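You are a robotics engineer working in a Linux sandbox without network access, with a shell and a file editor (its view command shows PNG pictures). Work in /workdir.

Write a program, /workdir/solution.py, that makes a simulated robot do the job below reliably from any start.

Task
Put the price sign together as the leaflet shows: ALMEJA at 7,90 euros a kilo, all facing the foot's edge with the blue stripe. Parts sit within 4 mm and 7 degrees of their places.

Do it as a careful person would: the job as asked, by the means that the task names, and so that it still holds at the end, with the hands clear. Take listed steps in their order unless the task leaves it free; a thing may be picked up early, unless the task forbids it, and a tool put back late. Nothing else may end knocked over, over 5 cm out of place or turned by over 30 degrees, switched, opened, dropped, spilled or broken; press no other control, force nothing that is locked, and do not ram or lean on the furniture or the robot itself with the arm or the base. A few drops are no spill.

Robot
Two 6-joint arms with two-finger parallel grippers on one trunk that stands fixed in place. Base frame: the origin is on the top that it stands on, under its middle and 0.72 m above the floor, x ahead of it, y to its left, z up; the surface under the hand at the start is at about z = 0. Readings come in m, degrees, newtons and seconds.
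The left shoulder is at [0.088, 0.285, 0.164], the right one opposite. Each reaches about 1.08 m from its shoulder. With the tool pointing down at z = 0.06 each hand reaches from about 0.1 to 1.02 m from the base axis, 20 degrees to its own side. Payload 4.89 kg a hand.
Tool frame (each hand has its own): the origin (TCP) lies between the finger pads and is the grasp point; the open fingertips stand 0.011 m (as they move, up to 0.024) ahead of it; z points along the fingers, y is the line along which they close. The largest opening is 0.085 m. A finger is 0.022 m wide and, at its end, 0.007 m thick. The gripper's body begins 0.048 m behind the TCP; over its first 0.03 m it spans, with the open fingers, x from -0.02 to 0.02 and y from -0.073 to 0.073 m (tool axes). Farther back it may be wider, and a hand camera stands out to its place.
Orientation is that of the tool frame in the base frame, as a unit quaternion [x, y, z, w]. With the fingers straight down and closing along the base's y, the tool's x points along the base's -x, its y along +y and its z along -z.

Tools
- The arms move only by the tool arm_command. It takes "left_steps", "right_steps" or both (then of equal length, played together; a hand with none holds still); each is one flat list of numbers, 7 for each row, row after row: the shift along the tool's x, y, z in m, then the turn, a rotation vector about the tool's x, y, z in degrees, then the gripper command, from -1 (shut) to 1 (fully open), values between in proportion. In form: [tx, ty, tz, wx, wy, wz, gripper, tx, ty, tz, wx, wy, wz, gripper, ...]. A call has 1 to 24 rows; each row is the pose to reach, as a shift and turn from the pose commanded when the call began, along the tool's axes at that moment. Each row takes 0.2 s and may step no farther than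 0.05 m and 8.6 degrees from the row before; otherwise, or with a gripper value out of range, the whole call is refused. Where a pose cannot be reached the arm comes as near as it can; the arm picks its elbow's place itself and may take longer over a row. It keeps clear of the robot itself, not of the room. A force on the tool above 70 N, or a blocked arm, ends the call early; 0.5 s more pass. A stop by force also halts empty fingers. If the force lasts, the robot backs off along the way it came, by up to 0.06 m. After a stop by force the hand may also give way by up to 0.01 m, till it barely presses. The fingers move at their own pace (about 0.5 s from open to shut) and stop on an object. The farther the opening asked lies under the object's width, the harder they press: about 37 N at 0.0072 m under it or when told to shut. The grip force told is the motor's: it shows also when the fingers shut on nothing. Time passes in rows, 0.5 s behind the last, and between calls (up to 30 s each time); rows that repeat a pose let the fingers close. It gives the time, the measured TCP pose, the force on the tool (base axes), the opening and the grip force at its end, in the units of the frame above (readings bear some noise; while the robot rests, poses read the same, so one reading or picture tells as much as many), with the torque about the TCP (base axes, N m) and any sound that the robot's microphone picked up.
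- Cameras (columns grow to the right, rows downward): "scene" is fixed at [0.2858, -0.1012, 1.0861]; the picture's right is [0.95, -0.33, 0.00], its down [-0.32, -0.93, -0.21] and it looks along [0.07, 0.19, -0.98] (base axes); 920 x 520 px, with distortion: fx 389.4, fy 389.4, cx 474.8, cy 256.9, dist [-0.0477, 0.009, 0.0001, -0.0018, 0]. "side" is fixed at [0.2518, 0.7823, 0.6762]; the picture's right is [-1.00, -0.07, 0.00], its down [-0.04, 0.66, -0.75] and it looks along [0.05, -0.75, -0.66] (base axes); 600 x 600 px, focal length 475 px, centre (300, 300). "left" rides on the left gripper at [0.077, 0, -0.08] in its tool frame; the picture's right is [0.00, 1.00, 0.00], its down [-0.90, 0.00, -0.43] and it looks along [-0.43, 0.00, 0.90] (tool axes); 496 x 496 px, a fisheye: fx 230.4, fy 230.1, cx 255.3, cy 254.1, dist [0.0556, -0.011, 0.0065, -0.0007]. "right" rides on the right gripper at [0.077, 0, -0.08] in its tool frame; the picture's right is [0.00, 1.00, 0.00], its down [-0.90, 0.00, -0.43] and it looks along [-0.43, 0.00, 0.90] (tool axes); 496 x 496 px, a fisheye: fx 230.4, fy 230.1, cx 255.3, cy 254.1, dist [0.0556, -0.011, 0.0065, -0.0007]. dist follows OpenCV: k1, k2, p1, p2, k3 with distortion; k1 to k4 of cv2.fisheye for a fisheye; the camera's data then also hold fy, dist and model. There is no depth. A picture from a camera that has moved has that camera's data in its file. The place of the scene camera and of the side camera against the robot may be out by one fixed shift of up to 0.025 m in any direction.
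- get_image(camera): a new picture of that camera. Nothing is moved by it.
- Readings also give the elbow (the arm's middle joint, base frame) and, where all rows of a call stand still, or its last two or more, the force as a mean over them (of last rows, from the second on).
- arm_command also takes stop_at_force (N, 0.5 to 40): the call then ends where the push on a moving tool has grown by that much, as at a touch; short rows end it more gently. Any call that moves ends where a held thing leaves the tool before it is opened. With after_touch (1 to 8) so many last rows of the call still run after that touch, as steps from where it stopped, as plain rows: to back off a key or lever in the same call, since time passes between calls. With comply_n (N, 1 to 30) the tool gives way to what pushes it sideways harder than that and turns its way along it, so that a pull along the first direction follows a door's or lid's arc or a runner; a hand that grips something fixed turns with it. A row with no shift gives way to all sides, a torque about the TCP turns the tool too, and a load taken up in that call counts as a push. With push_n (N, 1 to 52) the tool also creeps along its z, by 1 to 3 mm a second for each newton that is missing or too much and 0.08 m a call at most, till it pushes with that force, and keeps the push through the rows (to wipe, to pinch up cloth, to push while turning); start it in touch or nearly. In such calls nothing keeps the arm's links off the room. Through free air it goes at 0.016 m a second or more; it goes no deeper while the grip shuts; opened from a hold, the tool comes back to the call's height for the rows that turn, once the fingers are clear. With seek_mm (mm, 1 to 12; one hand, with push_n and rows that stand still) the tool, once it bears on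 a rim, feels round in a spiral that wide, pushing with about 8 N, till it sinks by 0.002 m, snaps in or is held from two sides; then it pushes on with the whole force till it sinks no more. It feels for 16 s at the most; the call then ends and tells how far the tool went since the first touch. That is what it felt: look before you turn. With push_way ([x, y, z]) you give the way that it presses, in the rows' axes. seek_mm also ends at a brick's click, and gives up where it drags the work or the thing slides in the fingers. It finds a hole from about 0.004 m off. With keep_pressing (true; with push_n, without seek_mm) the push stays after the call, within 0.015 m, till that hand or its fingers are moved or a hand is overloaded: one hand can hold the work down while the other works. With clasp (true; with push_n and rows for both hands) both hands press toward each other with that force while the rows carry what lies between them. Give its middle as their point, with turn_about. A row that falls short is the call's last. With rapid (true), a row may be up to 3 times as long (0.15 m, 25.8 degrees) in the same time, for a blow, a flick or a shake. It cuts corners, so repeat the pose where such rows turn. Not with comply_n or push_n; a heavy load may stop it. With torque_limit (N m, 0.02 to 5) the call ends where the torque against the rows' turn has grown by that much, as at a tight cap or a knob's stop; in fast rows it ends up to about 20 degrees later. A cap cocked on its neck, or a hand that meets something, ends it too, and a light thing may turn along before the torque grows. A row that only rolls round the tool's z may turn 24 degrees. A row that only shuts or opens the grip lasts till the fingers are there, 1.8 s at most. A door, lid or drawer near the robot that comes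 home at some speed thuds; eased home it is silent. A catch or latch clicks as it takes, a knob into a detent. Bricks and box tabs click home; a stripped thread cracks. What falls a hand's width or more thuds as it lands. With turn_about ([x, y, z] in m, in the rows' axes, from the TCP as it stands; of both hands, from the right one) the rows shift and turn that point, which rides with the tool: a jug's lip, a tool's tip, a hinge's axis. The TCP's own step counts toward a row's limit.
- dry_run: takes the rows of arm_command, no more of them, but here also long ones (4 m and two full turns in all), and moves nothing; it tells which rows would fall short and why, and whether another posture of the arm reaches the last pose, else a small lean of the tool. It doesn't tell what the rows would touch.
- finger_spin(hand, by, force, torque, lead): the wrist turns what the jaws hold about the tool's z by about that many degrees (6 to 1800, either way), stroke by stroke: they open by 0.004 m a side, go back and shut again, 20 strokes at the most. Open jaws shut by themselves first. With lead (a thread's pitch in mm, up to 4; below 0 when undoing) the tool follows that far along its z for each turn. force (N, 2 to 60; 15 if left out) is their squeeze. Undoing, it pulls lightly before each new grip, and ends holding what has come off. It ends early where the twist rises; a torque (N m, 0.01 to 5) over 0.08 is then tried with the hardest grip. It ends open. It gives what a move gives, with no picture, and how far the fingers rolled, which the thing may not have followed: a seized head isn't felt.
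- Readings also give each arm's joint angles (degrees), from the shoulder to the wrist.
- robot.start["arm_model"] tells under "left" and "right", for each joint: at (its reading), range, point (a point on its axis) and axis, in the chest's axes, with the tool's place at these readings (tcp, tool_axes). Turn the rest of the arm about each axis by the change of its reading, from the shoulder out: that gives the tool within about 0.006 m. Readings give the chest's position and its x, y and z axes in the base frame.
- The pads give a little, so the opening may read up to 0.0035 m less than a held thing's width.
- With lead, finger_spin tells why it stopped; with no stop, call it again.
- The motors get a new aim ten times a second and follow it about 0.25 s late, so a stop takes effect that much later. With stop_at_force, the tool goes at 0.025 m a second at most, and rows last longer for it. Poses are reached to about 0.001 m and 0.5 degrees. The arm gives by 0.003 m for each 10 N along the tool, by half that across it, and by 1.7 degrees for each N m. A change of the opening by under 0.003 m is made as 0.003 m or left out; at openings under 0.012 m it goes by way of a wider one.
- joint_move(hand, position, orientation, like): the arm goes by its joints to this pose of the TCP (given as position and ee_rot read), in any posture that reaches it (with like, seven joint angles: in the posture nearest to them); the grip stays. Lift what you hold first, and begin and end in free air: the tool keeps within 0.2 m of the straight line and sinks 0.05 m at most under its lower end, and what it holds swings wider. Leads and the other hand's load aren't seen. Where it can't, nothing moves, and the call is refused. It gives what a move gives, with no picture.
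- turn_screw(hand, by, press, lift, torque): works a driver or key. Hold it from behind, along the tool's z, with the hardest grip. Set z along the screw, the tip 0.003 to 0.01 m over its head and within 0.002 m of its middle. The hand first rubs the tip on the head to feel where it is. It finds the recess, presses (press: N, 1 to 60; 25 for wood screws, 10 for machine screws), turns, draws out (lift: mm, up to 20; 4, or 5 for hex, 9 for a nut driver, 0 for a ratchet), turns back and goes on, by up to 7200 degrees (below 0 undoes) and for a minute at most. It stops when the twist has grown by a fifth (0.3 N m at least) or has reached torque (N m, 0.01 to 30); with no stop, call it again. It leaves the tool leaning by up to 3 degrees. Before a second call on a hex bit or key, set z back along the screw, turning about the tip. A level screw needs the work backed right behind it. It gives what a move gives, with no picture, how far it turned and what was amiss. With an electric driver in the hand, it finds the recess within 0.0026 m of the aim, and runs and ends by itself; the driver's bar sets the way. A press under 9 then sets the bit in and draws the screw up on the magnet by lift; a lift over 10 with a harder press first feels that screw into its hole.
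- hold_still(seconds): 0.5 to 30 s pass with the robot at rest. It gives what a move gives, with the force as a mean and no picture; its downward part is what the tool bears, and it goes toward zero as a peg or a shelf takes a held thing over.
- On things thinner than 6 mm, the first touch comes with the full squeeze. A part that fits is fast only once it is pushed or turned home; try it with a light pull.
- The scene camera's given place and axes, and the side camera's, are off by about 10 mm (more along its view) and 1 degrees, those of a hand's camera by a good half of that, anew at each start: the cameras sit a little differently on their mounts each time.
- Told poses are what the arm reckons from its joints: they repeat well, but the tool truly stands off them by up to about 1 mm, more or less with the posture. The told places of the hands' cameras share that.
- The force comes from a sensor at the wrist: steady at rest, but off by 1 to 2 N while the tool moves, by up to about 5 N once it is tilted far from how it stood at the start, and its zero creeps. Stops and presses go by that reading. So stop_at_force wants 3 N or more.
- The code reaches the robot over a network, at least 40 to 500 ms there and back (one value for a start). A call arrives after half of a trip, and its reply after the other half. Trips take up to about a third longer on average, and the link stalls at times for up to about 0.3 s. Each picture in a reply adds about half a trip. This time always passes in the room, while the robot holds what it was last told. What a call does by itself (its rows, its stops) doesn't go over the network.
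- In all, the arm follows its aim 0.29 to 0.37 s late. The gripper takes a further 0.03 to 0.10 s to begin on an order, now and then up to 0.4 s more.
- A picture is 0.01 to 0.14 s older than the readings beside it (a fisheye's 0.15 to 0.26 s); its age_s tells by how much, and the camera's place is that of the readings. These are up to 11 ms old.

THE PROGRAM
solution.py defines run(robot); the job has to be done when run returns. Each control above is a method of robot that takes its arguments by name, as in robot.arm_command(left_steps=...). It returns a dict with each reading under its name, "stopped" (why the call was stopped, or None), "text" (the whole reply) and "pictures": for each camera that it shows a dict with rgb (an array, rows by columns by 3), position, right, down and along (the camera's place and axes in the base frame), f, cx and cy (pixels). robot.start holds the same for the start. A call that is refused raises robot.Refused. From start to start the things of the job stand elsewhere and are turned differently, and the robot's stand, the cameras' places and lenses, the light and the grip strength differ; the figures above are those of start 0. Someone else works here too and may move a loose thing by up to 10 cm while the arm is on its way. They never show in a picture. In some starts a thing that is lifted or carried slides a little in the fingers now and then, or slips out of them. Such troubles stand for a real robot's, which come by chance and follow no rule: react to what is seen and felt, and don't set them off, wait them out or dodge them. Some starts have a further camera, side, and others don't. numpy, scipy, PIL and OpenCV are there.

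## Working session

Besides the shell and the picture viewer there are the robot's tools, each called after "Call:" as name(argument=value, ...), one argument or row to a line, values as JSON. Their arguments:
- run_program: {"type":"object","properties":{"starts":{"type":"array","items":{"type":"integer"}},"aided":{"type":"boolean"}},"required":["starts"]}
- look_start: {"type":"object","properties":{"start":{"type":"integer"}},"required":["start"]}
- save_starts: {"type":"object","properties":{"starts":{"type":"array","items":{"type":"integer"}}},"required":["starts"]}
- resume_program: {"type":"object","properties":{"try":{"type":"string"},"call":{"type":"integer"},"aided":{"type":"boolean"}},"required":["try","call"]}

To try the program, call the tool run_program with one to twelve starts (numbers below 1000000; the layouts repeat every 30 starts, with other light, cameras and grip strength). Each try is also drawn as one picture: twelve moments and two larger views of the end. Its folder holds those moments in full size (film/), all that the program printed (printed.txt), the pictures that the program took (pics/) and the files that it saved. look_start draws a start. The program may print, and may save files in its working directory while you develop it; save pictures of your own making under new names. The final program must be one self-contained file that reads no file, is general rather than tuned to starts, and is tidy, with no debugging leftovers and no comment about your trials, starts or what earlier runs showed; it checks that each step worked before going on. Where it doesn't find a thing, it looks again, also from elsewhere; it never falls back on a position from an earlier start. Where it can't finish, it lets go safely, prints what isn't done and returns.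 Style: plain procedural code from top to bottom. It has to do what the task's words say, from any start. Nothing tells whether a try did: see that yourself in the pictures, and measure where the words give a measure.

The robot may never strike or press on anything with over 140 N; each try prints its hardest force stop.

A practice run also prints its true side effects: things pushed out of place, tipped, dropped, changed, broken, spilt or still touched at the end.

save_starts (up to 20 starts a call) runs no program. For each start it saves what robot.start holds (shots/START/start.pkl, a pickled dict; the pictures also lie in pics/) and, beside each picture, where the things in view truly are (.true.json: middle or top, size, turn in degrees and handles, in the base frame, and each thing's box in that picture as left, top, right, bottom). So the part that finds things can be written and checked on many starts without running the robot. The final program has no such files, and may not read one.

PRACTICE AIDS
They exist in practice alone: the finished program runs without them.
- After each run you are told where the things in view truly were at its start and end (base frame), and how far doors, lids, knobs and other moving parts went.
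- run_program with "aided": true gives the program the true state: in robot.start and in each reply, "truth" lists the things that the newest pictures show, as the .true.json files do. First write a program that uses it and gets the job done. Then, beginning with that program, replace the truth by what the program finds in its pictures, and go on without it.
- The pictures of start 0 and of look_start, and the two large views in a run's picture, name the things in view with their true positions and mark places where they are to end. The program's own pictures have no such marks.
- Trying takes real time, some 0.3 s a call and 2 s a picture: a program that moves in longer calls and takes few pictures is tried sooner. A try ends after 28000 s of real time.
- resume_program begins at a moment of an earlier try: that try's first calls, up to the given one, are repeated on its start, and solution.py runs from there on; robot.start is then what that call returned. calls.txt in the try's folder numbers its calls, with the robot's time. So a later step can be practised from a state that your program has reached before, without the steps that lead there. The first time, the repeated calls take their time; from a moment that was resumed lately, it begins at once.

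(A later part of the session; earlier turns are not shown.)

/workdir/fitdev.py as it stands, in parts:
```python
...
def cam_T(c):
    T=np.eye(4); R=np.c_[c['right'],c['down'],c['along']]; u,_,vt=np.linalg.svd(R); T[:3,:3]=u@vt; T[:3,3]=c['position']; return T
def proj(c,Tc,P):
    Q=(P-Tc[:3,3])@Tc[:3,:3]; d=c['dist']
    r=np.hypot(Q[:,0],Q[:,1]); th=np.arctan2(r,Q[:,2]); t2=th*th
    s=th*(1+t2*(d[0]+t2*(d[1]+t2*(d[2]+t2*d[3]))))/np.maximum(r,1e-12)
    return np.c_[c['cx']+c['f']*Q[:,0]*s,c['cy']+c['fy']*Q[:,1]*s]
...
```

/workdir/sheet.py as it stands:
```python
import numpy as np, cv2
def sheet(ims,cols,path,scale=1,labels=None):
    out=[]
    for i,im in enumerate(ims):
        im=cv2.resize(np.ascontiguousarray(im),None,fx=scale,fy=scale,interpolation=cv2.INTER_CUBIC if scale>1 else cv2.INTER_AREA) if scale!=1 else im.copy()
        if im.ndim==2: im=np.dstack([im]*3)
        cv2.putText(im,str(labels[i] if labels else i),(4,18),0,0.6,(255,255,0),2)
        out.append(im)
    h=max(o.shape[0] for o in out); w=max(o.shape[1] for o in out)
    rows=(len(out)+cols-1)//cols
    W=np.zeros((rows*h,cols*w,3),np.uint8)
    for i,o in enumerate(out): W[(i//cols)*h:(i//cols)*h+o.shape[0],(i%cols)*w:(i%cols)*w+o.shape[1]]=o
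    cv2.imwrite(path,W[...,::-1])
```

View /workdir/tmp/a.png

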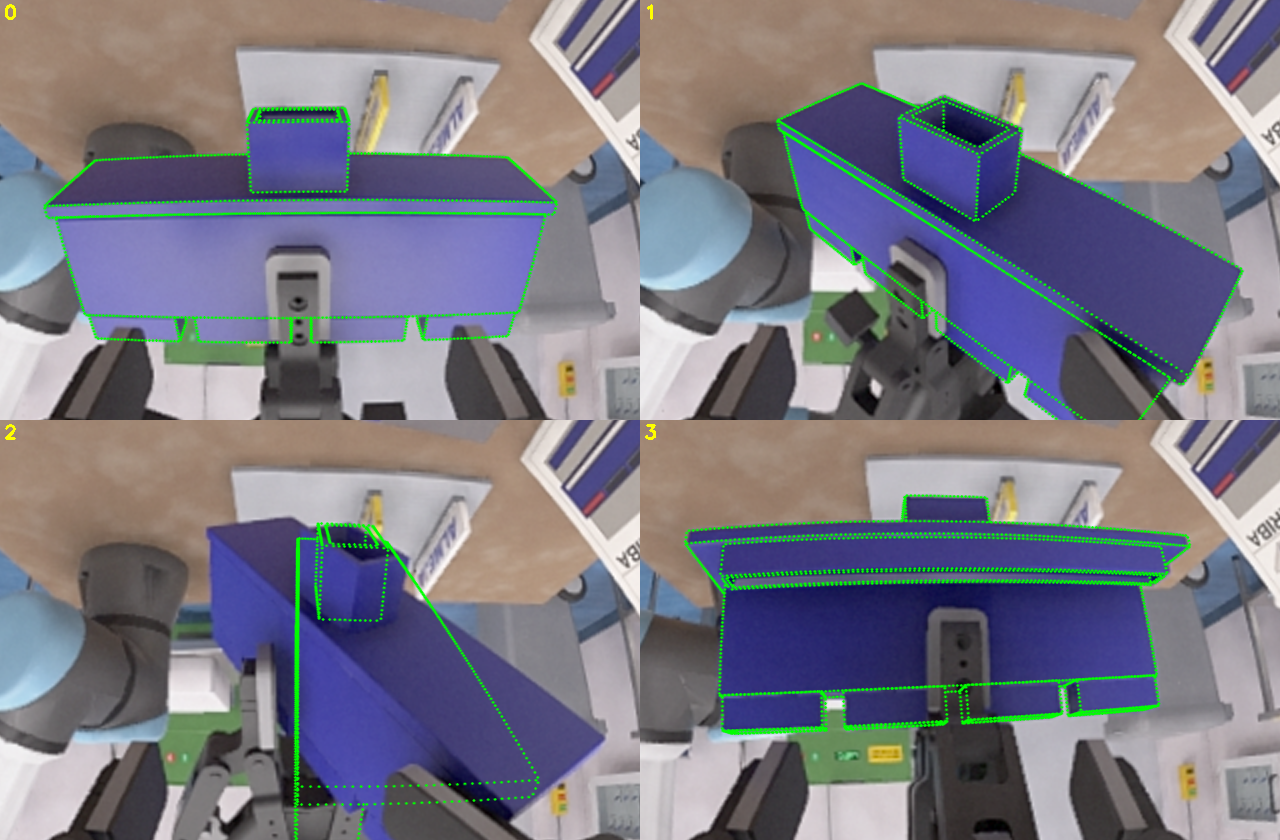

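View /workdir/runs/006_start5/film.png

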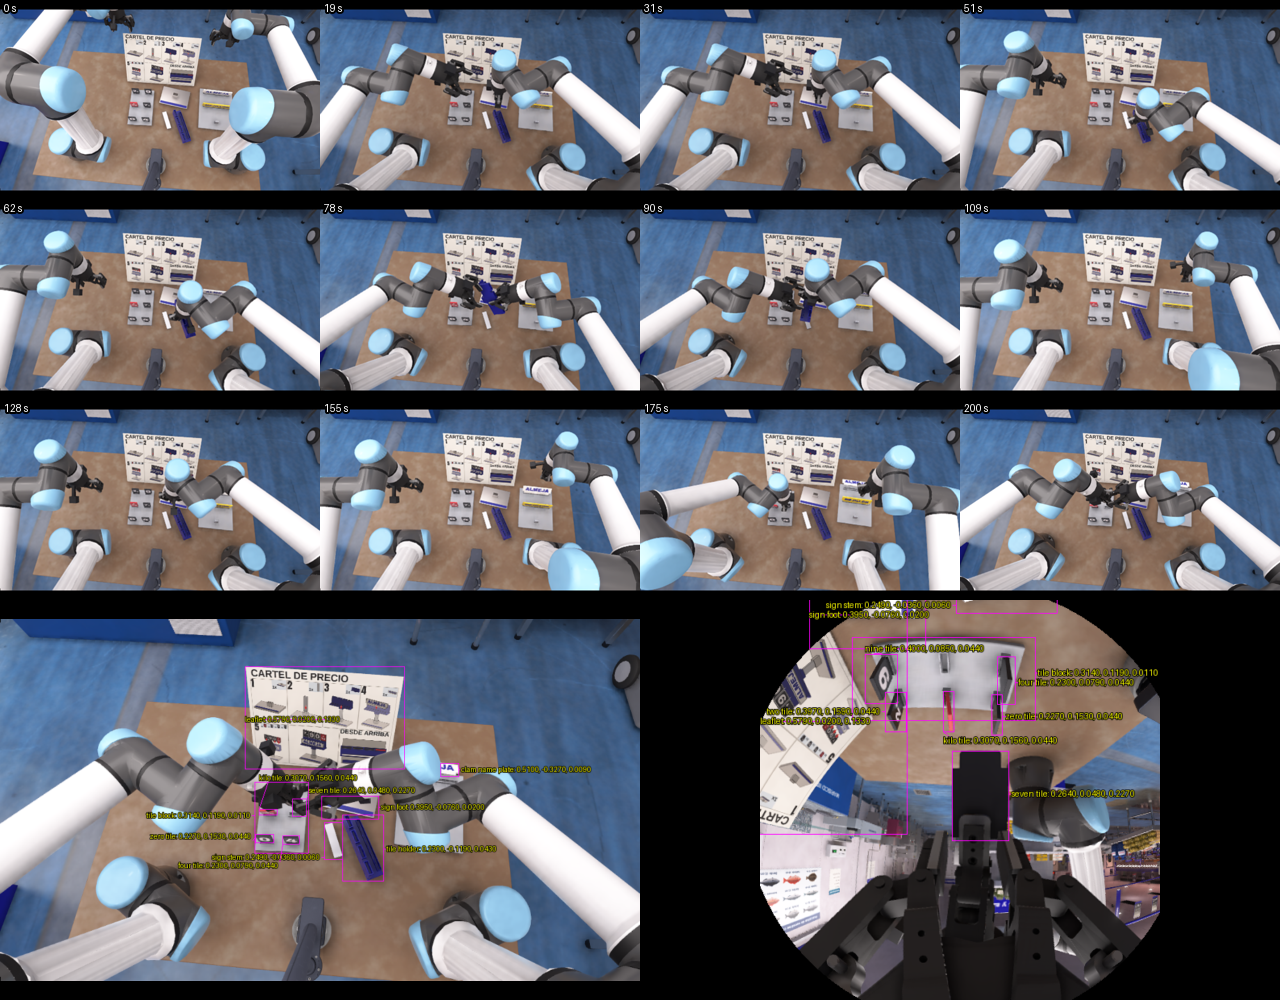

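```bash
cd /workdir
mkdir -p src; cat > src/a_shapes.py <<'EOF'
"""Puts the price sign together: stem into the foot, holder onto the stem, the ALMEJA plate into
the holder's slot, and the tiles 7, 9, 0 and euro/kg into its pockets.

Every thing is modelled as a set of boxes, and is found by fitting the edges of that model to the
pictures of the two hand cameras. A part is picked with a grip that also suits its place, or else
handed over in the air. The free hand watches each insertion. A pose is a 4 x 4 matrix.
"""
import itertools
from types import SimpleNamespace

import cv2
import numpy as np
from scipy.spatial.transform import Rotation

HANDS = ("left", "right")
OTHER = {"left": "right", "right": "left"}
UP = np.array([0.0, 0.0, 1.0])
inv = np.linalg.inv
norm = np.linalg.norm


# ---------------------------------------------------------------- poses

def pose(position=(0, 0, 0), axes=np.eye(3)):
    T = np.eye(4)
    T[:3, :3], T[:3, 3] = axes, position
    return T


def shift(x=0.0, y=0.0, z=0.0):
    return pose((x, y, z))


def turn(axis, degrees):
    return pose(axes=Rotation.from_euler(axis, degrees, degrees=True).as_matrix())


def from_twist(twist):
    """The pose for a shift (m) and a rotation vector (rad)."""
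    return pose(twist[:3], Rotation.from_rotvec(twist[3:]).as_matrix())


def to_twist(T):
    return np.r_[T[:3, 3], Rotation.from_matrix(T[:3, :3]).as_rotvec()]


def apply(T, points):
    return points @ T[:3, :3].T + T[:3, 3]


def apart(A, B):
    """How far two poses differ, in m and in degrees."""
    twist = to_twist(inv(A) @ B)
    return norm(twist[:3]), np.degrees(norm(twist[3:]))


def unit(v):
    return v / np.maximum(norm(v, axis=-1, keepdims=True), 1e-12)


def grid(*axes):
    return np.array(list(itertools.product(*axes)), float)


# ---------------------------------------------------------------- the things
# A thing's frame: the origin under its middle, x along it, z up, its front toward -y.

def box(length, depth, z0, z1, x=0.0, y=0.0):
    """A box given in mm, as its lowest and its highest corner in m."""
    return np.array([[x - length / 2, y - depth / 2, z0], [x + length / 2, y + depth / 2, z1]]) / 1000


def sleeve(length, depth, wall, z0, z1, x=0.0, y=0.0):
    """The four walls round a hole of this length and depth."""
    return ([box(length + 2 * wall, wall, z0, z1, x, y + s * (depth + wall) / 2) for s in (-1, 1)]
            + [box(wall, depth, z0, z1, x + s * (length + wall) / 2, y) for s in (-1, 1)])


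POCKETS_X = (-67.5, -22.5, 22.5, 67.5)
TILE_SLEEVES = grid((-37, 37), (-85, 0, 85))
PLATE_SLEEVES = grid((0,), (10, 95))
STRIPE = box(160, 14, 10, 10.1, y=-46.5)

# The shapes as they look.
SHAPES = {
    "foot": [box(170, 115, 0, 10)] + sleeve(27, 15, 2.7, 10, 40, y=7),
    "stem": [box(24, 12, 0, 105)],
    "holder": ([box(182, 48, 24.5, 29.3), box(174.6, 13, 29.3, 73, y=16.7)]
               + sleeve(27.2, 15, 2.6, 0, 24.5, y=7) + sleeve(153.4, 8.4, 1.6, 29.3, 40.7, y=-16.5)
               + [wall for x in POCKETS_X for wall in sleeve(33.6, 9.4, 1.7, 73, 86, x, 16.7)]),
    "plate": [box(170, 6, 11.5, 46), box(150, 6, 0, 11.5)],
    "tile": [box(41, 6, 13, 65), box(30, 6, 0, 13)],
    "tile block": ([box(140, 220, 0, 10)]
                   + [wall for x, y in TILE_SLEEVES for wall in sleeve(33.6, 9.4, 1.7, 10, 21, x, y)]),
    "plate block": ([box(200, 250, 0, 8), box(21, 10, 8, 40, y=-85)]
                    + [wall for x, y in PLATE_SLEEVES for wall in sleeve(153.4, 8.4, 1.6, 8, 19, x, y)]),
    "leaflet": [box(420, 2, 0, 323)],
}

# The shapes to keep clear of, with their holes filled.
BULKS = dict(SHAPES, **{
    "foot": [box(170, 115, 0, 10), box(32.4, 20.4, 10, 40, y=7)],
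    "holder": SHAPES["holder"][:2] + [box(32.4, 20.2, 0, 24.5, y=7), box(156.6, 11.6, 29.3, 40.7, y=-16.5),
                                      box(172, 13, 73, 86, y=16.7)],
    "tile block": [box(140, 220, 0, 10)] + [box(37, 13, 10, 21, x, y) for x, y in TILE_SLEEVES],
    "plate block": SHAPES["plate block"][:2] + [box(157, 12, 8, 19, x, y) for x, y in PLATE_SLEEVES],
    "leaflet": [box(430, 120, 0, 328, y=55)],
})

# The steps of the leaflet: the part, what takes it, its pose there, and how deep it goes in (m).
STEPS = {
    "stem": ("foot", shift(0, 0.007, 0.010), 0.030),
    "holder": ("stem", shift(0, -0.007, 0.0805), 0.0245),
    "ALMEJA plate": ("holder", shift(0, -0.0165, 0.0293), 0.0114),
    **{f"{glyph} tile": ("holder", shift(x / 1000, 0.0167, 0.073), 0.013)
       for glyph, x in zip(("7", "9", "0", "kg"), POCKETS_X)},
}


def kind_of(name):
    return name if name in SHAPES else name.split()[-1]


def middle_of(name):
    corners = np.reshape(SHAPES[kind_of(name)], (-1, 3))
    return (corners.min(0) + corners.max(0)) / 2


def box_distance(boxes, points):
    """The signed distance of each point from the nearest box."""
    best = np.full(points.shape[:-1], np.inf)
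    for low, high in boxes:
        out = np.abs(points - (low + high) / 2) - (high - low) / 2
        x, y, z = out[..., 0], out[..., 1], out[..., 2]
        outside = np.sqrt(np.maximum(x, 0) ** 2 + np.maximum(y, 0) ** 2 + np.maximum(z, 0) ** 2)
        best = np.minimum(best, outside + np.minimum(np.maximum(np.maximum(x, y), z), 0))
    return best
EOF
cat > src/b_arm.py <<'EOF'


# ---------------------------------------------------------------- the robot
# The left arm is the mirror image of the right one. Bodies are sets of balls: rows of x, y, z, radius.

MIRROR = {"left": np.diag([1.0, -1, 1, 1]), "right": np.eye(4)}
SHOULDER = np.array([0.06, -0.42, 0.164])
UPPER_ARM, FOREARM, WRIST_OFFSET, WRIST_LINK, TOOL_LENGTH = 0.425, 0.392, 0.134, 0.100, 0.242
JOINT_LOW = np.radians([-120, -85, 12, -55, 22, -168])
JOINT_HIGH = np.radians([120, 100, 158, 262, 158, 168])
FULL_OPENING = 0.085
CAMERA_ON_TOOL = pose((0.077, 0, -0.08), np.array([[0, 1, 0], [-0.9023, 0, -0.431], [-0.431, 0, 0.9023]]).T)
TOOL_DOWN = turn("y", 180)


def arm_frames(q):
    """Of the right arm: the sideways direction, the elbow, the three wrist points and the tool's pose."""
    ahead, side = np.array([np.cos(q[0]), np.sin(q[0]), 0]), np.array([-np.sin(q[0]), np.cos(q[0]), 0])
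    upper, fore, wrist = (np.sin(a) * ahead + np.cos(a) * UP for a in (q[1], q[1] + q[2], q[1] + q[2] - q[3]))
    link = np.cross(side, wrist)
    elbow = SHOULDER + UPPER_ARM * upper
    first = elbow + FOREARM * fore
    second = first + WRIST_OFFSET * side
    third = second + WRIST_LINK * link
    z = np.cos(q[4]) * side - np.sin(q[4]) * wrist
    x = -np.cos(q[5]) * link - np.sin(q[5]) * np.cross(z, link)
    return side, elbow, first, second, third, pose(third + TOOL_LENGTH * z, np.c_[x, np.cross(z, x), z])


def tool_at(hand, q):
    return MIRROR[hand] @ arm_frames(q)[-1] @ MIRROR[hand]


def joints_for(hand, tool):
    """The joint angles that give this tool pose, or None if it is out of reach."""
    T = MIRROR[hand] @ tool @ MIRROR[hand]
    x, z = T[:3, 0], T[:3, 2]
    third = T[:3, 3] - TOOL_LENGTH * z - SHOULDER
    radius = np.hypot(third[0], third[1])
    if radius < WRIST_OFFSET + 0.03:
        return None
    swing = np.arctan2(third[1], third[0]) - np.arcsin(WRIST_OFFSET / radius)
    ahead, side = np.array([np.cos(swing), np.sin(swing), 0]), np.array([-np.sin(swing), np.cos(swing), 0])
    pitch = np.arctan2(-z @ ahead, -z[2])
    link = np.cos(pitch) * ahead - np.sin(pitch) * UP
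    first = third - WRIST_LINK * link
    out, high = first @ ahead, first[2]
    bend = np.arccos(np.clip((out ** 2 + high ** 2 - UPPER_ARM ** 2 - FOREARM ** 2) / (2 * UPPER_ARM * FOREARM), -1, 1))
    lift = np.arctan2(out, high) - np.arctan2(FOREARM * np.sin(bend), UPPER_ARM + FOREARM * np.cos(bend))
    q = np.array([swing, lift, bend, lift + bend - pitch, np.arccos(np.clip(z @ side, -1, 1)),
                  np.arctan2(np.cross(x, link) @ z, -link @ x)])
    return q if np.all((q > JOINT_LOW) & (q < JOINT_HIGH)) else None


def rod(start, end, radius, count):
    return np.c_[np.linspace(start, end, count), np.full(count, radius)]


def moved(T, balls):
    return np.c_[apply(T, balls[:, :3]), balls[:, 3]]


def arm_balls(hand, q):
    """The arm up to its flange. The first SHOULDER_BALLS make the shoulder and the upper arm."""
    side, elbow, first, second, third, tool = arm_frames(q)
    link, z = (third - second) / WRIST_LINK, tool[:3, 2]
    return moved(MIRROR[hand], np.vstack([
        rod(SHOULDER + 0.05 * side, SHOULDER + 0.165 * side, 0.062, 5),
        rod(SHOULDER + 0.138 * side, elbow + 0.138 * side, 0.056, 11),
        rod(elbow - 0.005 * side, elbow + 0.165 * side, 0.064, 5),
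        rod(elbow + 0.007 * side, first + 0.007 * side, 0.047, 11),
        rod(first - 0.02 * side, second, 0.047, 6),
        rod(second - 0.03 * link, third, 0.047, 5),
        rod(third - 0.03 * z, third + 0.085 * z, 0.045, 5)]))


SHOULDER_BALLS = 16
BASE_BALLS = {hand: moved(MIRROR[hand], np.vstack([rod(SHOULDER * [1, 1, 0], SHOULDER * [1, 1, 0.3], 0.078, 2),
                                                   rod(SHOULDER * [1, 1, 0.6], SHOULDER * [1, 1, 1.15], 0.066, 3)]))
              for hand in HANDS}
MAST_BALLS = np.vstack([rod((0, 0, 0), (0, 0, 0.04), 0.06, 2), rod((0, 0, 0.07), (0, 0, 0.9), 0.05, 20)])


def fingertip(opening):
    """How far the fingertips stand ahead of the TCP at this opening."""
    return np.sqrt(0.057 ** 2 - (opening / 2 - 0.0052) ** 2) - 0.0323


def gripper_balls(opening):
    """The gripper with its camera, in the tool's frame. The first PAD_BALLS make the two pads."""
    y, tip = opening / 2, fingertip(opening)
    spread = opening / FULL_OPENING
    knuckle = (0.055 + 0.010 * spread ** 0.7, -0.060 - 0.025 * spread)
    pad = np.c_[grid(np.linspace(-0.008, 0.008, 4), [y + 0.0035], tip - np.linspace(0.003, 0.034, 6)), np.full(24, 0.0035)]
    finger = np.vstack([rod((x, y + 0.007, tip - 0.012), (x, y + 0.007, tip - 0.036), 0.0065, 4) for x in (-0.003, 0.003)]
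                       + [rod((x, y + 0.010, tip - 0.046), (x, 0.014, -0.075), 0.009, 5) for x in (-0.0105, 0.0105)]
                       + [rod((x, y + 0.023, tip - 0.049), (x, *knuckle), 0.010, 5) for x in (-0.006, 0.006)])
    body = np.vstack([rod((0, -0.008, -0.068), (0, 0.008, -0.068), 0.021, 2),
                      rod((0, -0.028, -0.085), (0, 0.028, -0.085), 0.022, 3),
                      rod((0, 0, -0.118), (0, 0, -0.16), 0.041, 3),
                      rod((-0.042, 0, -0.096), (-0.042, 0, -0.108), 0.023, 2),
                      rod((0.045, 0, -0.115), (0.065, 0, -0.104), 0.012, 2),
                      [[0.083, 0, -0.094, 0.024]]])
    return np.vstack([pad, pad * [1, -1, 1, 1], finger, finger * [1, -1, 1, 1], body])


PAD_BALLS = 48


def part_balls(name):
    """Balls that fill a part, in its own frame."""
    balls = []
    for low, high in BULKS[kind_of(name)]:
        radius = np.min(high - low) / 2
        points = grid(*(np.unique(np.linspace(a + radius, b - radius, int((b - a) / 0.014) + 2).round(5))
                        for a, b in zip(low, high)))
        balls.append(np.c_[points, np.full(len(points), radius)])
    return np.vstack(balls)


def ball_gap(a, b):
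    """The least gap between the balls a (..., n, 4) and the balls b (m, 4)."""
    squared = (a[..., :3] ** 2).sum(-1)[..., None] + (b[:, :3] ** 2).sum(-1) - 2 * a[..., :3] @ b[:, :3].T
    return (np.sqrt(np.maximum(squared, 0)) - a[..., 3:] - b[:, 3]).min((-2, -1))
EOF
cat > t1.py <<'EOF'
exec(open('src/a_shapes.py').read()+open('src/b_arm.py').read())
import pickle, fitdev
from sheet import sheet
par=pickle.load(open('tmp/par3.pkl','rb'))
L=pickle.load(open('runs/006_start5/views.pkl','rb'))
def draw(v,crop,sc):
    Tc=fitdev.cam_T(v['cam'])@fitdev.se3(par['cal_'+v['hand']])
    B=[MAST_BALLS]
    for h in HANDS:
        q=joints_for(h,v['Ts'][h]); assert apart(tool_at(h,q),v['Ts'][h])[0]<1e-6
        B+=[arm_balls(h,q),BASE_BALLS[h],moved(v['Ts'][h],gripper_balls(v['w'][h]))]
    B=np.vstack(B); im=cv2.resize((255*(v['cam']['rgb']/255.)**.7).astype(np.uint8),None,fx=sc,fy=sc,interpolation=cv2.INTER_CUBIC); M=np.zeros(im.shape[:2],np.uint8)
    for b in B:
        d=b[:3]-Tc[:3,3]; D=norm(d)
        if D<b[3]*1.3 or d@Tc[:3,2]<0.2*D: continue
        a=unit(np.cross(d,[.3,.2,1])); c=np.cross(unit(d),a); t=np.linspace(0,2*np.pi,24)[:,None]
        P=b[:3]+(np.cos(t)*a+np.sin(t)*c)*b[3]/np.sqrt(1-(b[3]/D)**2)
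        cv2.fillPoly(M,[((fitdev.proj(v['cam'],Tc,P)+.5)*sc).astype(np.int32)],1)
    im[cv2.morphologyEx(M,cv2.MORPH_GRADIENT,np.ones((2,2)))>0]=(0,255,0)
    return im[crop[1]*sc:crop[3]*sc,crop[0]*sc:crop[2]*sc]
sheet([draw(L[0],(0,30,400,430),2),draw(L[3],(0,30,400,430),2),draw(L[32],(96,96,496,496),2),draw(L[4],(96,96,496,496),2)],2,'tmp/a.png',0.85)
EOF
python3 t1.py
```

```text
(no output)
```

View /workdir/tmp/a.png

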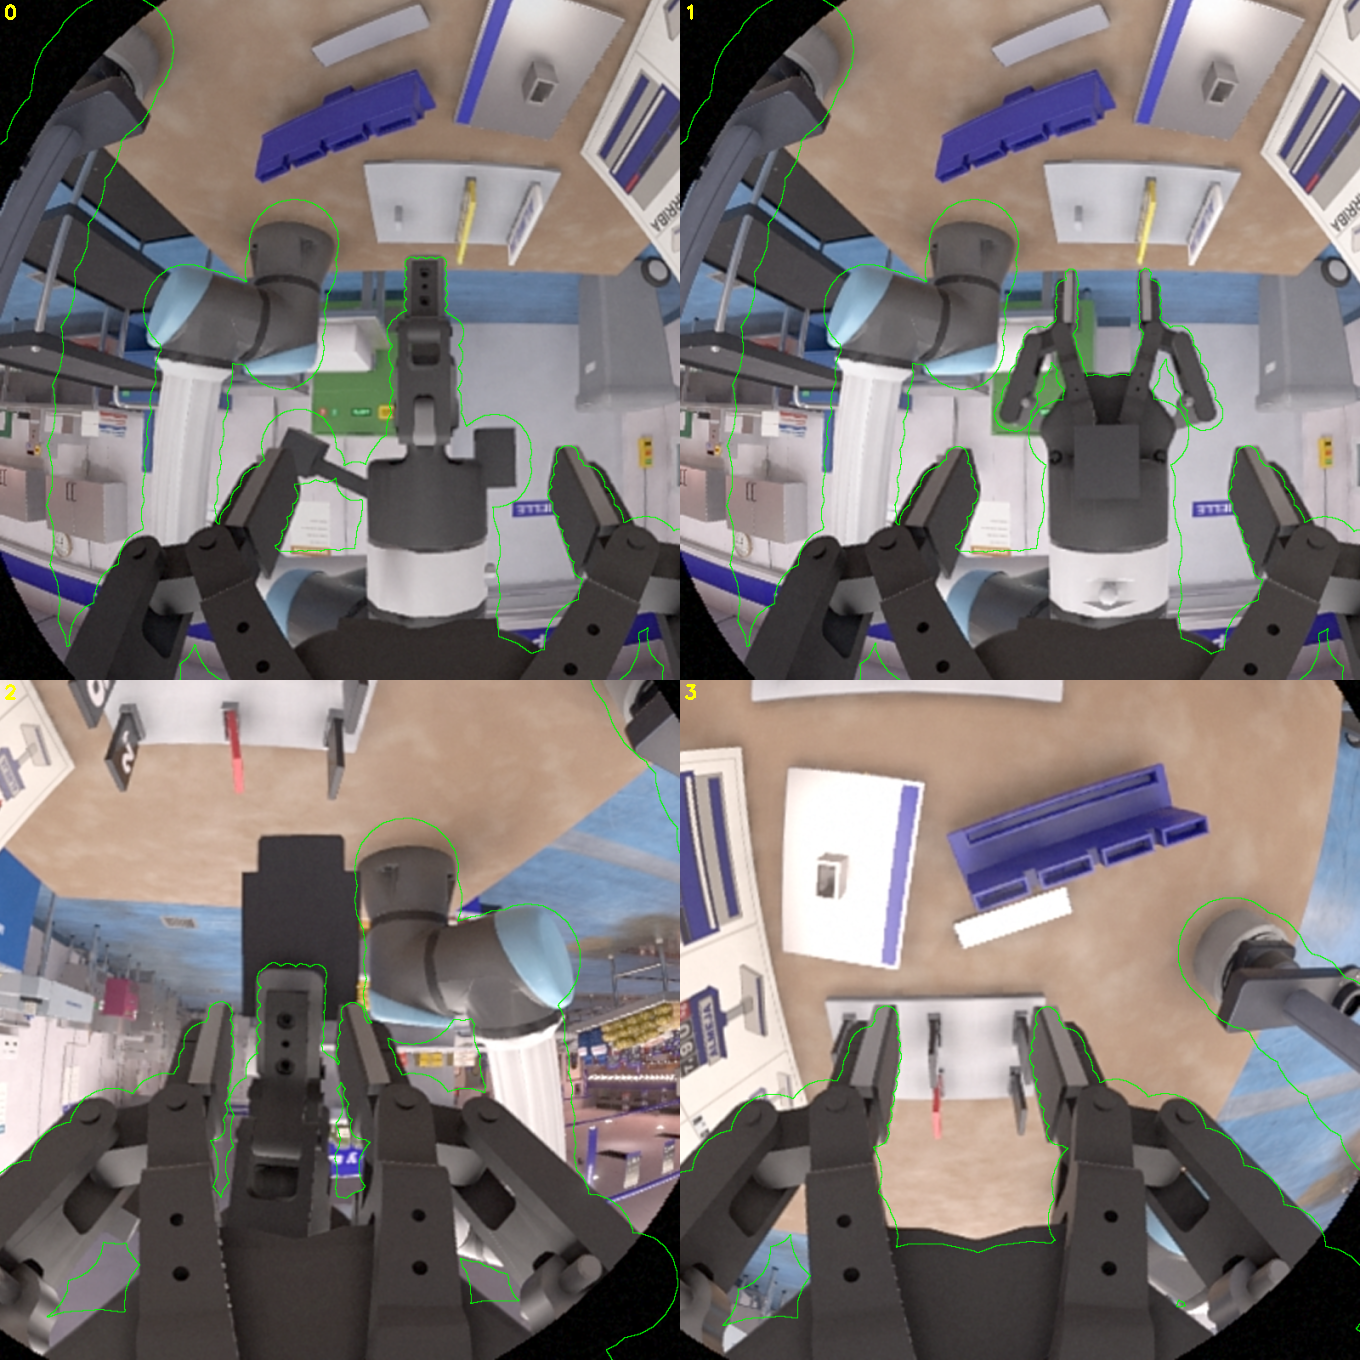

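```bash
cd /workdir; python3 - <<'EOF'
s=open('src/b_arm.py').read()
s=s.replace("MAST_BALLS = np.vstack([rod((0, 0, 0), (0, 0, 0.04), 0.06, 2), rod((0, 0, 0.07), (0, 0, 0.9), 0.05, 20)])",
"MAST_BALLS = np.vstack([rod((0, 0, 0), (0.005, 0, 0.1), 0.056, 4), rod((-0.02, 0, 0.14), (-0.12, 0, 0.9), 0.05, 16)])")
s=s.replace('''def ball_gap(a, b):
    """The least gap between the balls a (..., n, 4) and the balls b (m, 4)."""''','''def ball_gaps(a, b):
    """The gap from each of the balls a (..., 4) to the nearest of the balls b (n, 4)."""''').replace("- a[..., 3:] - b[:, 3]).min((-2, -1))","- b[:, 3]).min(-1) - a[..., 3]")
s=s.replace('''    """The arm up to its flange. The first SHOULDER_BALLS make the shoulder and the upper arm."""''','''    """The arm from its shoulder to its flange."""''')
s=s.replace("SHOULDER_BALLS = 16\n","SHOULDER_END, UPPER_ARM_END, FOREARM_END, ARM_END = 6, 16, 32, 48      # rows of arm_balls\n")
open('src/b_arm.py','w').write(s)
EOF
cat > src/c_move.py <<'EOF'


# ---------------------------------------------------------------- moving
# The cell holds what is known: the robot's readings, where the things are, and what each hand holds.

class Trouble(Exception):
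    """A step did not work as planned."""


def new_cell(robot):
    cell = SimpleNamespace(robot=robot, things={}, held={}, tool={}, joints={}, width={},
                           grip={hand: FULL_OPENING for hand in HANDS}, mount={hand: np.eye(4) for hand in HANDS},
                           random=np.random.default_rng(0))
    take_readings(cell, robot.start)
    return cell


def take_readings(cell, reply):
    for hand in HANDS:
        cell.tool[hand] = pose(reply[f"{hand}_position"], Rotation.from_quat(reply[f"{hand}_ee_rot"]).as_matrix())
        cell.joints[hand] = np.radians(np.delete(reply[f"{hand}_joint angles"], 2))
        cell.width[hand] = max(reply[f"{hand}_gripper_width"], 0.0)
    for hand, (name, in_tool) in cell.held.items():
        cell.things[name] = cell.tool[hand] @ in_tool
    return reply


def play(cell, hand, path, **options):
    """Takes the tool through these poses, a row each. Tells whether a call was stopped early."""
    for first in range(0, len(path), 24):
        rows = []
        for T in path[first:first + 24]:
            twist = to_twist(inv(cell.tool[hand]) @ T)
            rows += [*twist[:3], *np.degrees(twist[3:]), 2 * cell.grip[hand] / FULL_OPENING - 1]
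        reply = take_readings(cell, cell.robot.arm_command(**{f"{hand}_steps": [float(v) for v in rows]}, **options))
        if reply["stopped"]:
            return True
    return False


def line(start, end, fractions):
    twist = to_twist(inv(start) @ end)
    return [start @ from_twist(twist * fraction) for fraction in fractions]


def eased(rows):
    """Fractions of a way that starts and ends softly, and at its fastest would take so many rows."""
    count = max(2, int(np.ceil(rows * np.pi / 2)))
    return (1 - np.cos(np.pi * np.arange(1, count + 1) / count)) / 2


def glide(cell, hand, goal, step=0.02):
    """A straight move through free air."""
    distance, angle = apart(cell.tool[hand], goal)
    if play(cell, hand, line(cell.tool[hand], goal, eased(max(distance / step, angle / 5))) + [goal]):
        raise Trouble(f"the {hand} hand was stopped on its way")


def feel(cell, hand, goal, step, force):
    """A slow straight move that ends at a touch. Returns how far short of the goal it ended."""
    count = int(apart(cell.tool[hand], goal)[0] / step) + 1
    play(cell, hand, line(cell.tool[hand], goal, np.arange(1, count + 1) / count), stop_at_force=force)
    return apart(cell.tool[hand], goal)[0]


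def set_grip(cell, hand, opening):
    cell.grip[hand] = min(opening, FULL_OPENING)
    play(cell, hand, [cell.tool[hand]] * 3)


def thing_gaps(things, balls):
    """The gap from each ball to the table or the nearest of these things."""
    gaps = balls[..., 2].copy()
    flat = balls[..., :3].reshape(-1, 3)
    low, high = flat.min(0), flat.max(0)
    for name, T in things.items():
        centre = apply(T, middle_of(name))
        if norm(centre - np.clip(centre, low, high)) < (0.4 if name == "leaflet" else 0.25):
            gaps = np.minimum(gaps, box_distance(BULKS[kind_of(name)], apply(inv(T), balls[..., :3])))
    return gaps - balls[..., 3]


def hand_balls(cell, hand):
    """The gripper and what it holds, in the tool's frame."""
    balls = gripper_balls(cell.width[hand])
    if hand in cell.held:
        name, in_tool = cell.held[hand]
        balls = np.vstack([balls, moved(in_tool, part_balls(name))])
    return balls


def body_balls(hand, q, carried):
    return np.vstack([arm_balls(hand, q), moved(tool_at(hand, q), carried)])


def without(things, *names):
    return {name: T for name, T in things.items() if name not in names}


def arm_gaps(hand, configurations, carried, things, other_arm):
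    """For each configuration, each ball's gap to the things, the table and the rest of the robot."""
    balls = np.array([body_balls(hand, q, carried) for q in configurations])
    gaps = np.minimum(thing_gaps(things, balls), ball_gaps(balls, np.vstack([MAST_BALLS, BASE_BALLS[OTHER[hand]], other_arm])))
    for row, own in zip(gaps, balls):
        near_end = np.vstack([own[:UPPER_ARM_END], BASE_BALLS[hand]])
        row[FOREARM_END:] = np.minimum(row[FOREARM_END:], ball_gaps(own[FOREARM_END:], near_end))
        row[ARM_END:] = np.minimum(row[ARM_END:], ball_gaps(own[ARM_END:], own[UPPER_ARM_END:FOREARM_END]))
    # The shoulder only swings in a level plane, so it needs less room than the rest.
    gaps[:, :SHOULDER_END] += 0.017
    return gaps


def gaps_now(cell, hand, configurations):
    """The same, as things stand."""
    other = OTHER[hand]
    things = without(cell.things, *(name for name, _ in cell.held.values()))
    return arm_gaps(hand, configurations, hand_balls(cell, hand), things,
                    body_balls(other, cell.joints[other], hand_balls(cell, other)))


def joint_rows(hand, start, end):
    """Configurations from one to another, close enough together to be rows."""
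    tools = [tool_at(hand, q) for q in np.linspace(start, end, 9)]
    rows = 8 * max(max(d / 0.042, a / 7.5) for d, a in map(apart, tools, tools[1:]))
    return [start + (end - start) * fraction for fraction in eased(rows)]


def find_route(cell, hand, goal):
    """Configurations that lead clear of everything to the goal configuration, or None."""
    start = cell.joints[hand]
    needed = np.minimum(0.02, gaps_now(cell, hand, [start, goal]).min(0) - 0.002)

    def raised(q, height):
        T = tool_at(hand, q)
        higher = joints_for(hand, shift(z=height - T[2, 3]) @ T) if T[2, 3] < height - 0.01 else None
        return [] if higher is None else [higher]

    near = apart(tool_at(hand, start), tool_at(hand, goal))[0] < 0.1
    detours = [raised(start, height) + raised(goal, height) for height in ([0] if near else []) + [0.22, 0.3, 0.38]]
    for spread in np.linspace(0.15, 0.8, 80):
        via = np.clip((start + goal) / 2 + cell.random.normal(0, spread, 6), JOINT_LOW, JOINT_HIGH)
        height = cell.random.choice([0, 0.22, 0.3])
        if 0.2 < tool_at(hand, via)[2, 3] < 0.6 and tool_at(hand, via)[0, 3] > 0.1:
            detours.append(raised(start, height) + [via] + raised(goal, height))
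    for detour in detours:
        corners = [start, *detour, goal]
        route = [q for a, b in zip(corners, corners[1:]) for q in joint_rows(hand, a, b)]
        dense = route + [(a + b) / 2 for a, b in zip(route, route[1:])]
        if all(np.all(gaps_now(cell, hand, dense[k::4]) > needed) for k in range(min(4, len(dense)))):
            return route
    return None


def travel(cell, hand, goal):
    """Takes the tool to this pose, round whatever is in the way."""
    q = joints_for(hand, goal)
    if q is not None and np.abs(q - cell.joints[hand]).max() < 0.004:
        return
    route = None if q is None else find_route(cell, hand, q)
    if route is None:
        raise Trouble(f"no free way for the {hand} hand")
    stopped = play(cell, hand, [tool_at(hand, q) for q in route] + [goal] * 2)
    distance, angle = apart(cell.tool[hand], goal)
    if stopped or distance > 0.006 or angle > 3:
        raise Trouble(f"the {hand} hand did not arrive")


PARKS = [np.radians([swing, -10, 100, 90, 90, 0]) for swing in (-20, -55, -90, 10)]


def park(cell, hand, q=PARKS[0]):
    travel(cell, hand, tool_at(hand, q))
EOF
cat > tmp/collect.py <<'EOF'

import pickle
SURVEY=[shift(x,y,0.32)@turn('z',yaw)@TOOL_DOWN for x,y,yaw in((0.44,-0.33,70),(0.30,-0.04,0),(0.27,-0.12,-100),(0.42,-0.36,-55))]
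def run(robot):
    cell=new_cell(robot); log=[]
    for hand in HANDS:
        glide(cell,hand,shift(z=max(0,0.34-cell.tool[hand][2,3]))@cell.tool[hand])
    park(cell,'left')
    for hand in HANDS[::-1]:
        for T in SURVEY:
            travel(cell,hand,MIRROR[hand]@T@MIRROR[hand])
            r=robot.get_image(camera=hand)
            log.append(dict(hand=hand,cam=r['pictures'][hand],tool=dict(cell.tool),joints=dict(cell.joints),width=dict(cell.width),truth=r['truth']))
        park(cell,hand)
    pickle.dump(log,open('survey.pkl','wb'))
EOF
cat src/a_shapes.py src/b_arm.py src/c_move.py tmp/collect.py > solution.py
cat > fake.py <<'EOF'
import numpy as np, pickle
from scipy.spatial.transform import Rotation as Rot
class Fake:
    """kinematic stand-in for the robot"""
    class Refused(Exception): pass
    def __init__(s,start,ns):
        s.start=pickle.load(open(f'/workdir/shots/{start}/start.pkl','rb')); s.r=dict(s.start); s.ns=ns; s.rows=0; s.calls=0; s.minz=9
    def arm_command(s,**k):
        ns=s.ns; s.calls+=1
        for h in('left','right'):
            if h+'_steps' not in k: continue
            R=np.array(k[h+'_steps']).reshape(-1,7); assert len(R)<=24; s.rows+=len(R)
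            T0=ns['pose'](s.r[h+'_position'],Rot.from_quat(s.r[h+'_ee_rot']).as_matrix()); P=T0
            for r in R:
                T=T0@ns['from_twist'](np.r_[r[:3],np.radians(r[3:6])]); d,a=ns['apart'](P,T); assert d<=0.05 and a<=8.6,(d,a); P=T; s.minz=min(s.minz,T[2,3])
            q=ns['joints_for'](h,T); assert q is not None
            s.r[h+'_position']=T[:3,3]; s.r[h+'_ee_rot']=Rot.from_matrix(T[:3,:3]).as_quat(); s.r[h+'_joint angles']=np.insert(np.degrees(q),2,0); s.r[h+'_gripper_width']=(r[6]+1)/2*0.085
        return dict(s.r)
    def get_image(s,camera): return dict(pictures={camera:None},truth=[])
EOF
python3 - <<'EOF'
import time,os
from fake import *
ns={}; exec(open('solution.py').read(),ns); os.chdir('tmp')
for s in range(30):
    t=time.time(); f=Fake(s,ns); ns['run'](f); print(s,f.calls,f.rows,round(f.minz,3),round(time.time()-t,1),end=' | ')
EOF
```

```text
0 13 184 0.264 0.8 | 1 13 187 0.29 0.8 | 2 13 188 0.287 0.8 | 3 13 182 0.277 0.7 | 4 13 186 0.28 0.7 | 5 13 191 0.263 0.7 | 6 13 183 0.248 0.7 | 7 13 186 0.272 0.7 | 8 13 191 0.277 0.6 | 9 13 185 0.25 0.7 | 10 13 187 0.288 0.7 | 11 13 185 0.32 0.7 | 12 13 181 0.297 0.7 | 13 13 186 0.298 0.8 | 14 13 186 0.263 0.7 | 15 13 182 0.266 1.0 | 16 13 184 0.275 0.8 | 17 13 184 0.248 0.7 | 18 13 183 0.253 0.7 | 19 13 179 0.304 0.6 | 20 13 185 0.246 0.6 | 21 13 183 0.259 0.7 | 22 13 187 0.261 0.7 | 23 13 186 0.253 0.7 | 24 13 180 0.315 0.6 | 25 14 201 0.312 0.9 | 26 13 190 0.252 0.6 | 27 13 192 0.246 0.7 | 28 13 191 0.256 0.6 | 29 13 189 0.244 0.6 | 
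```

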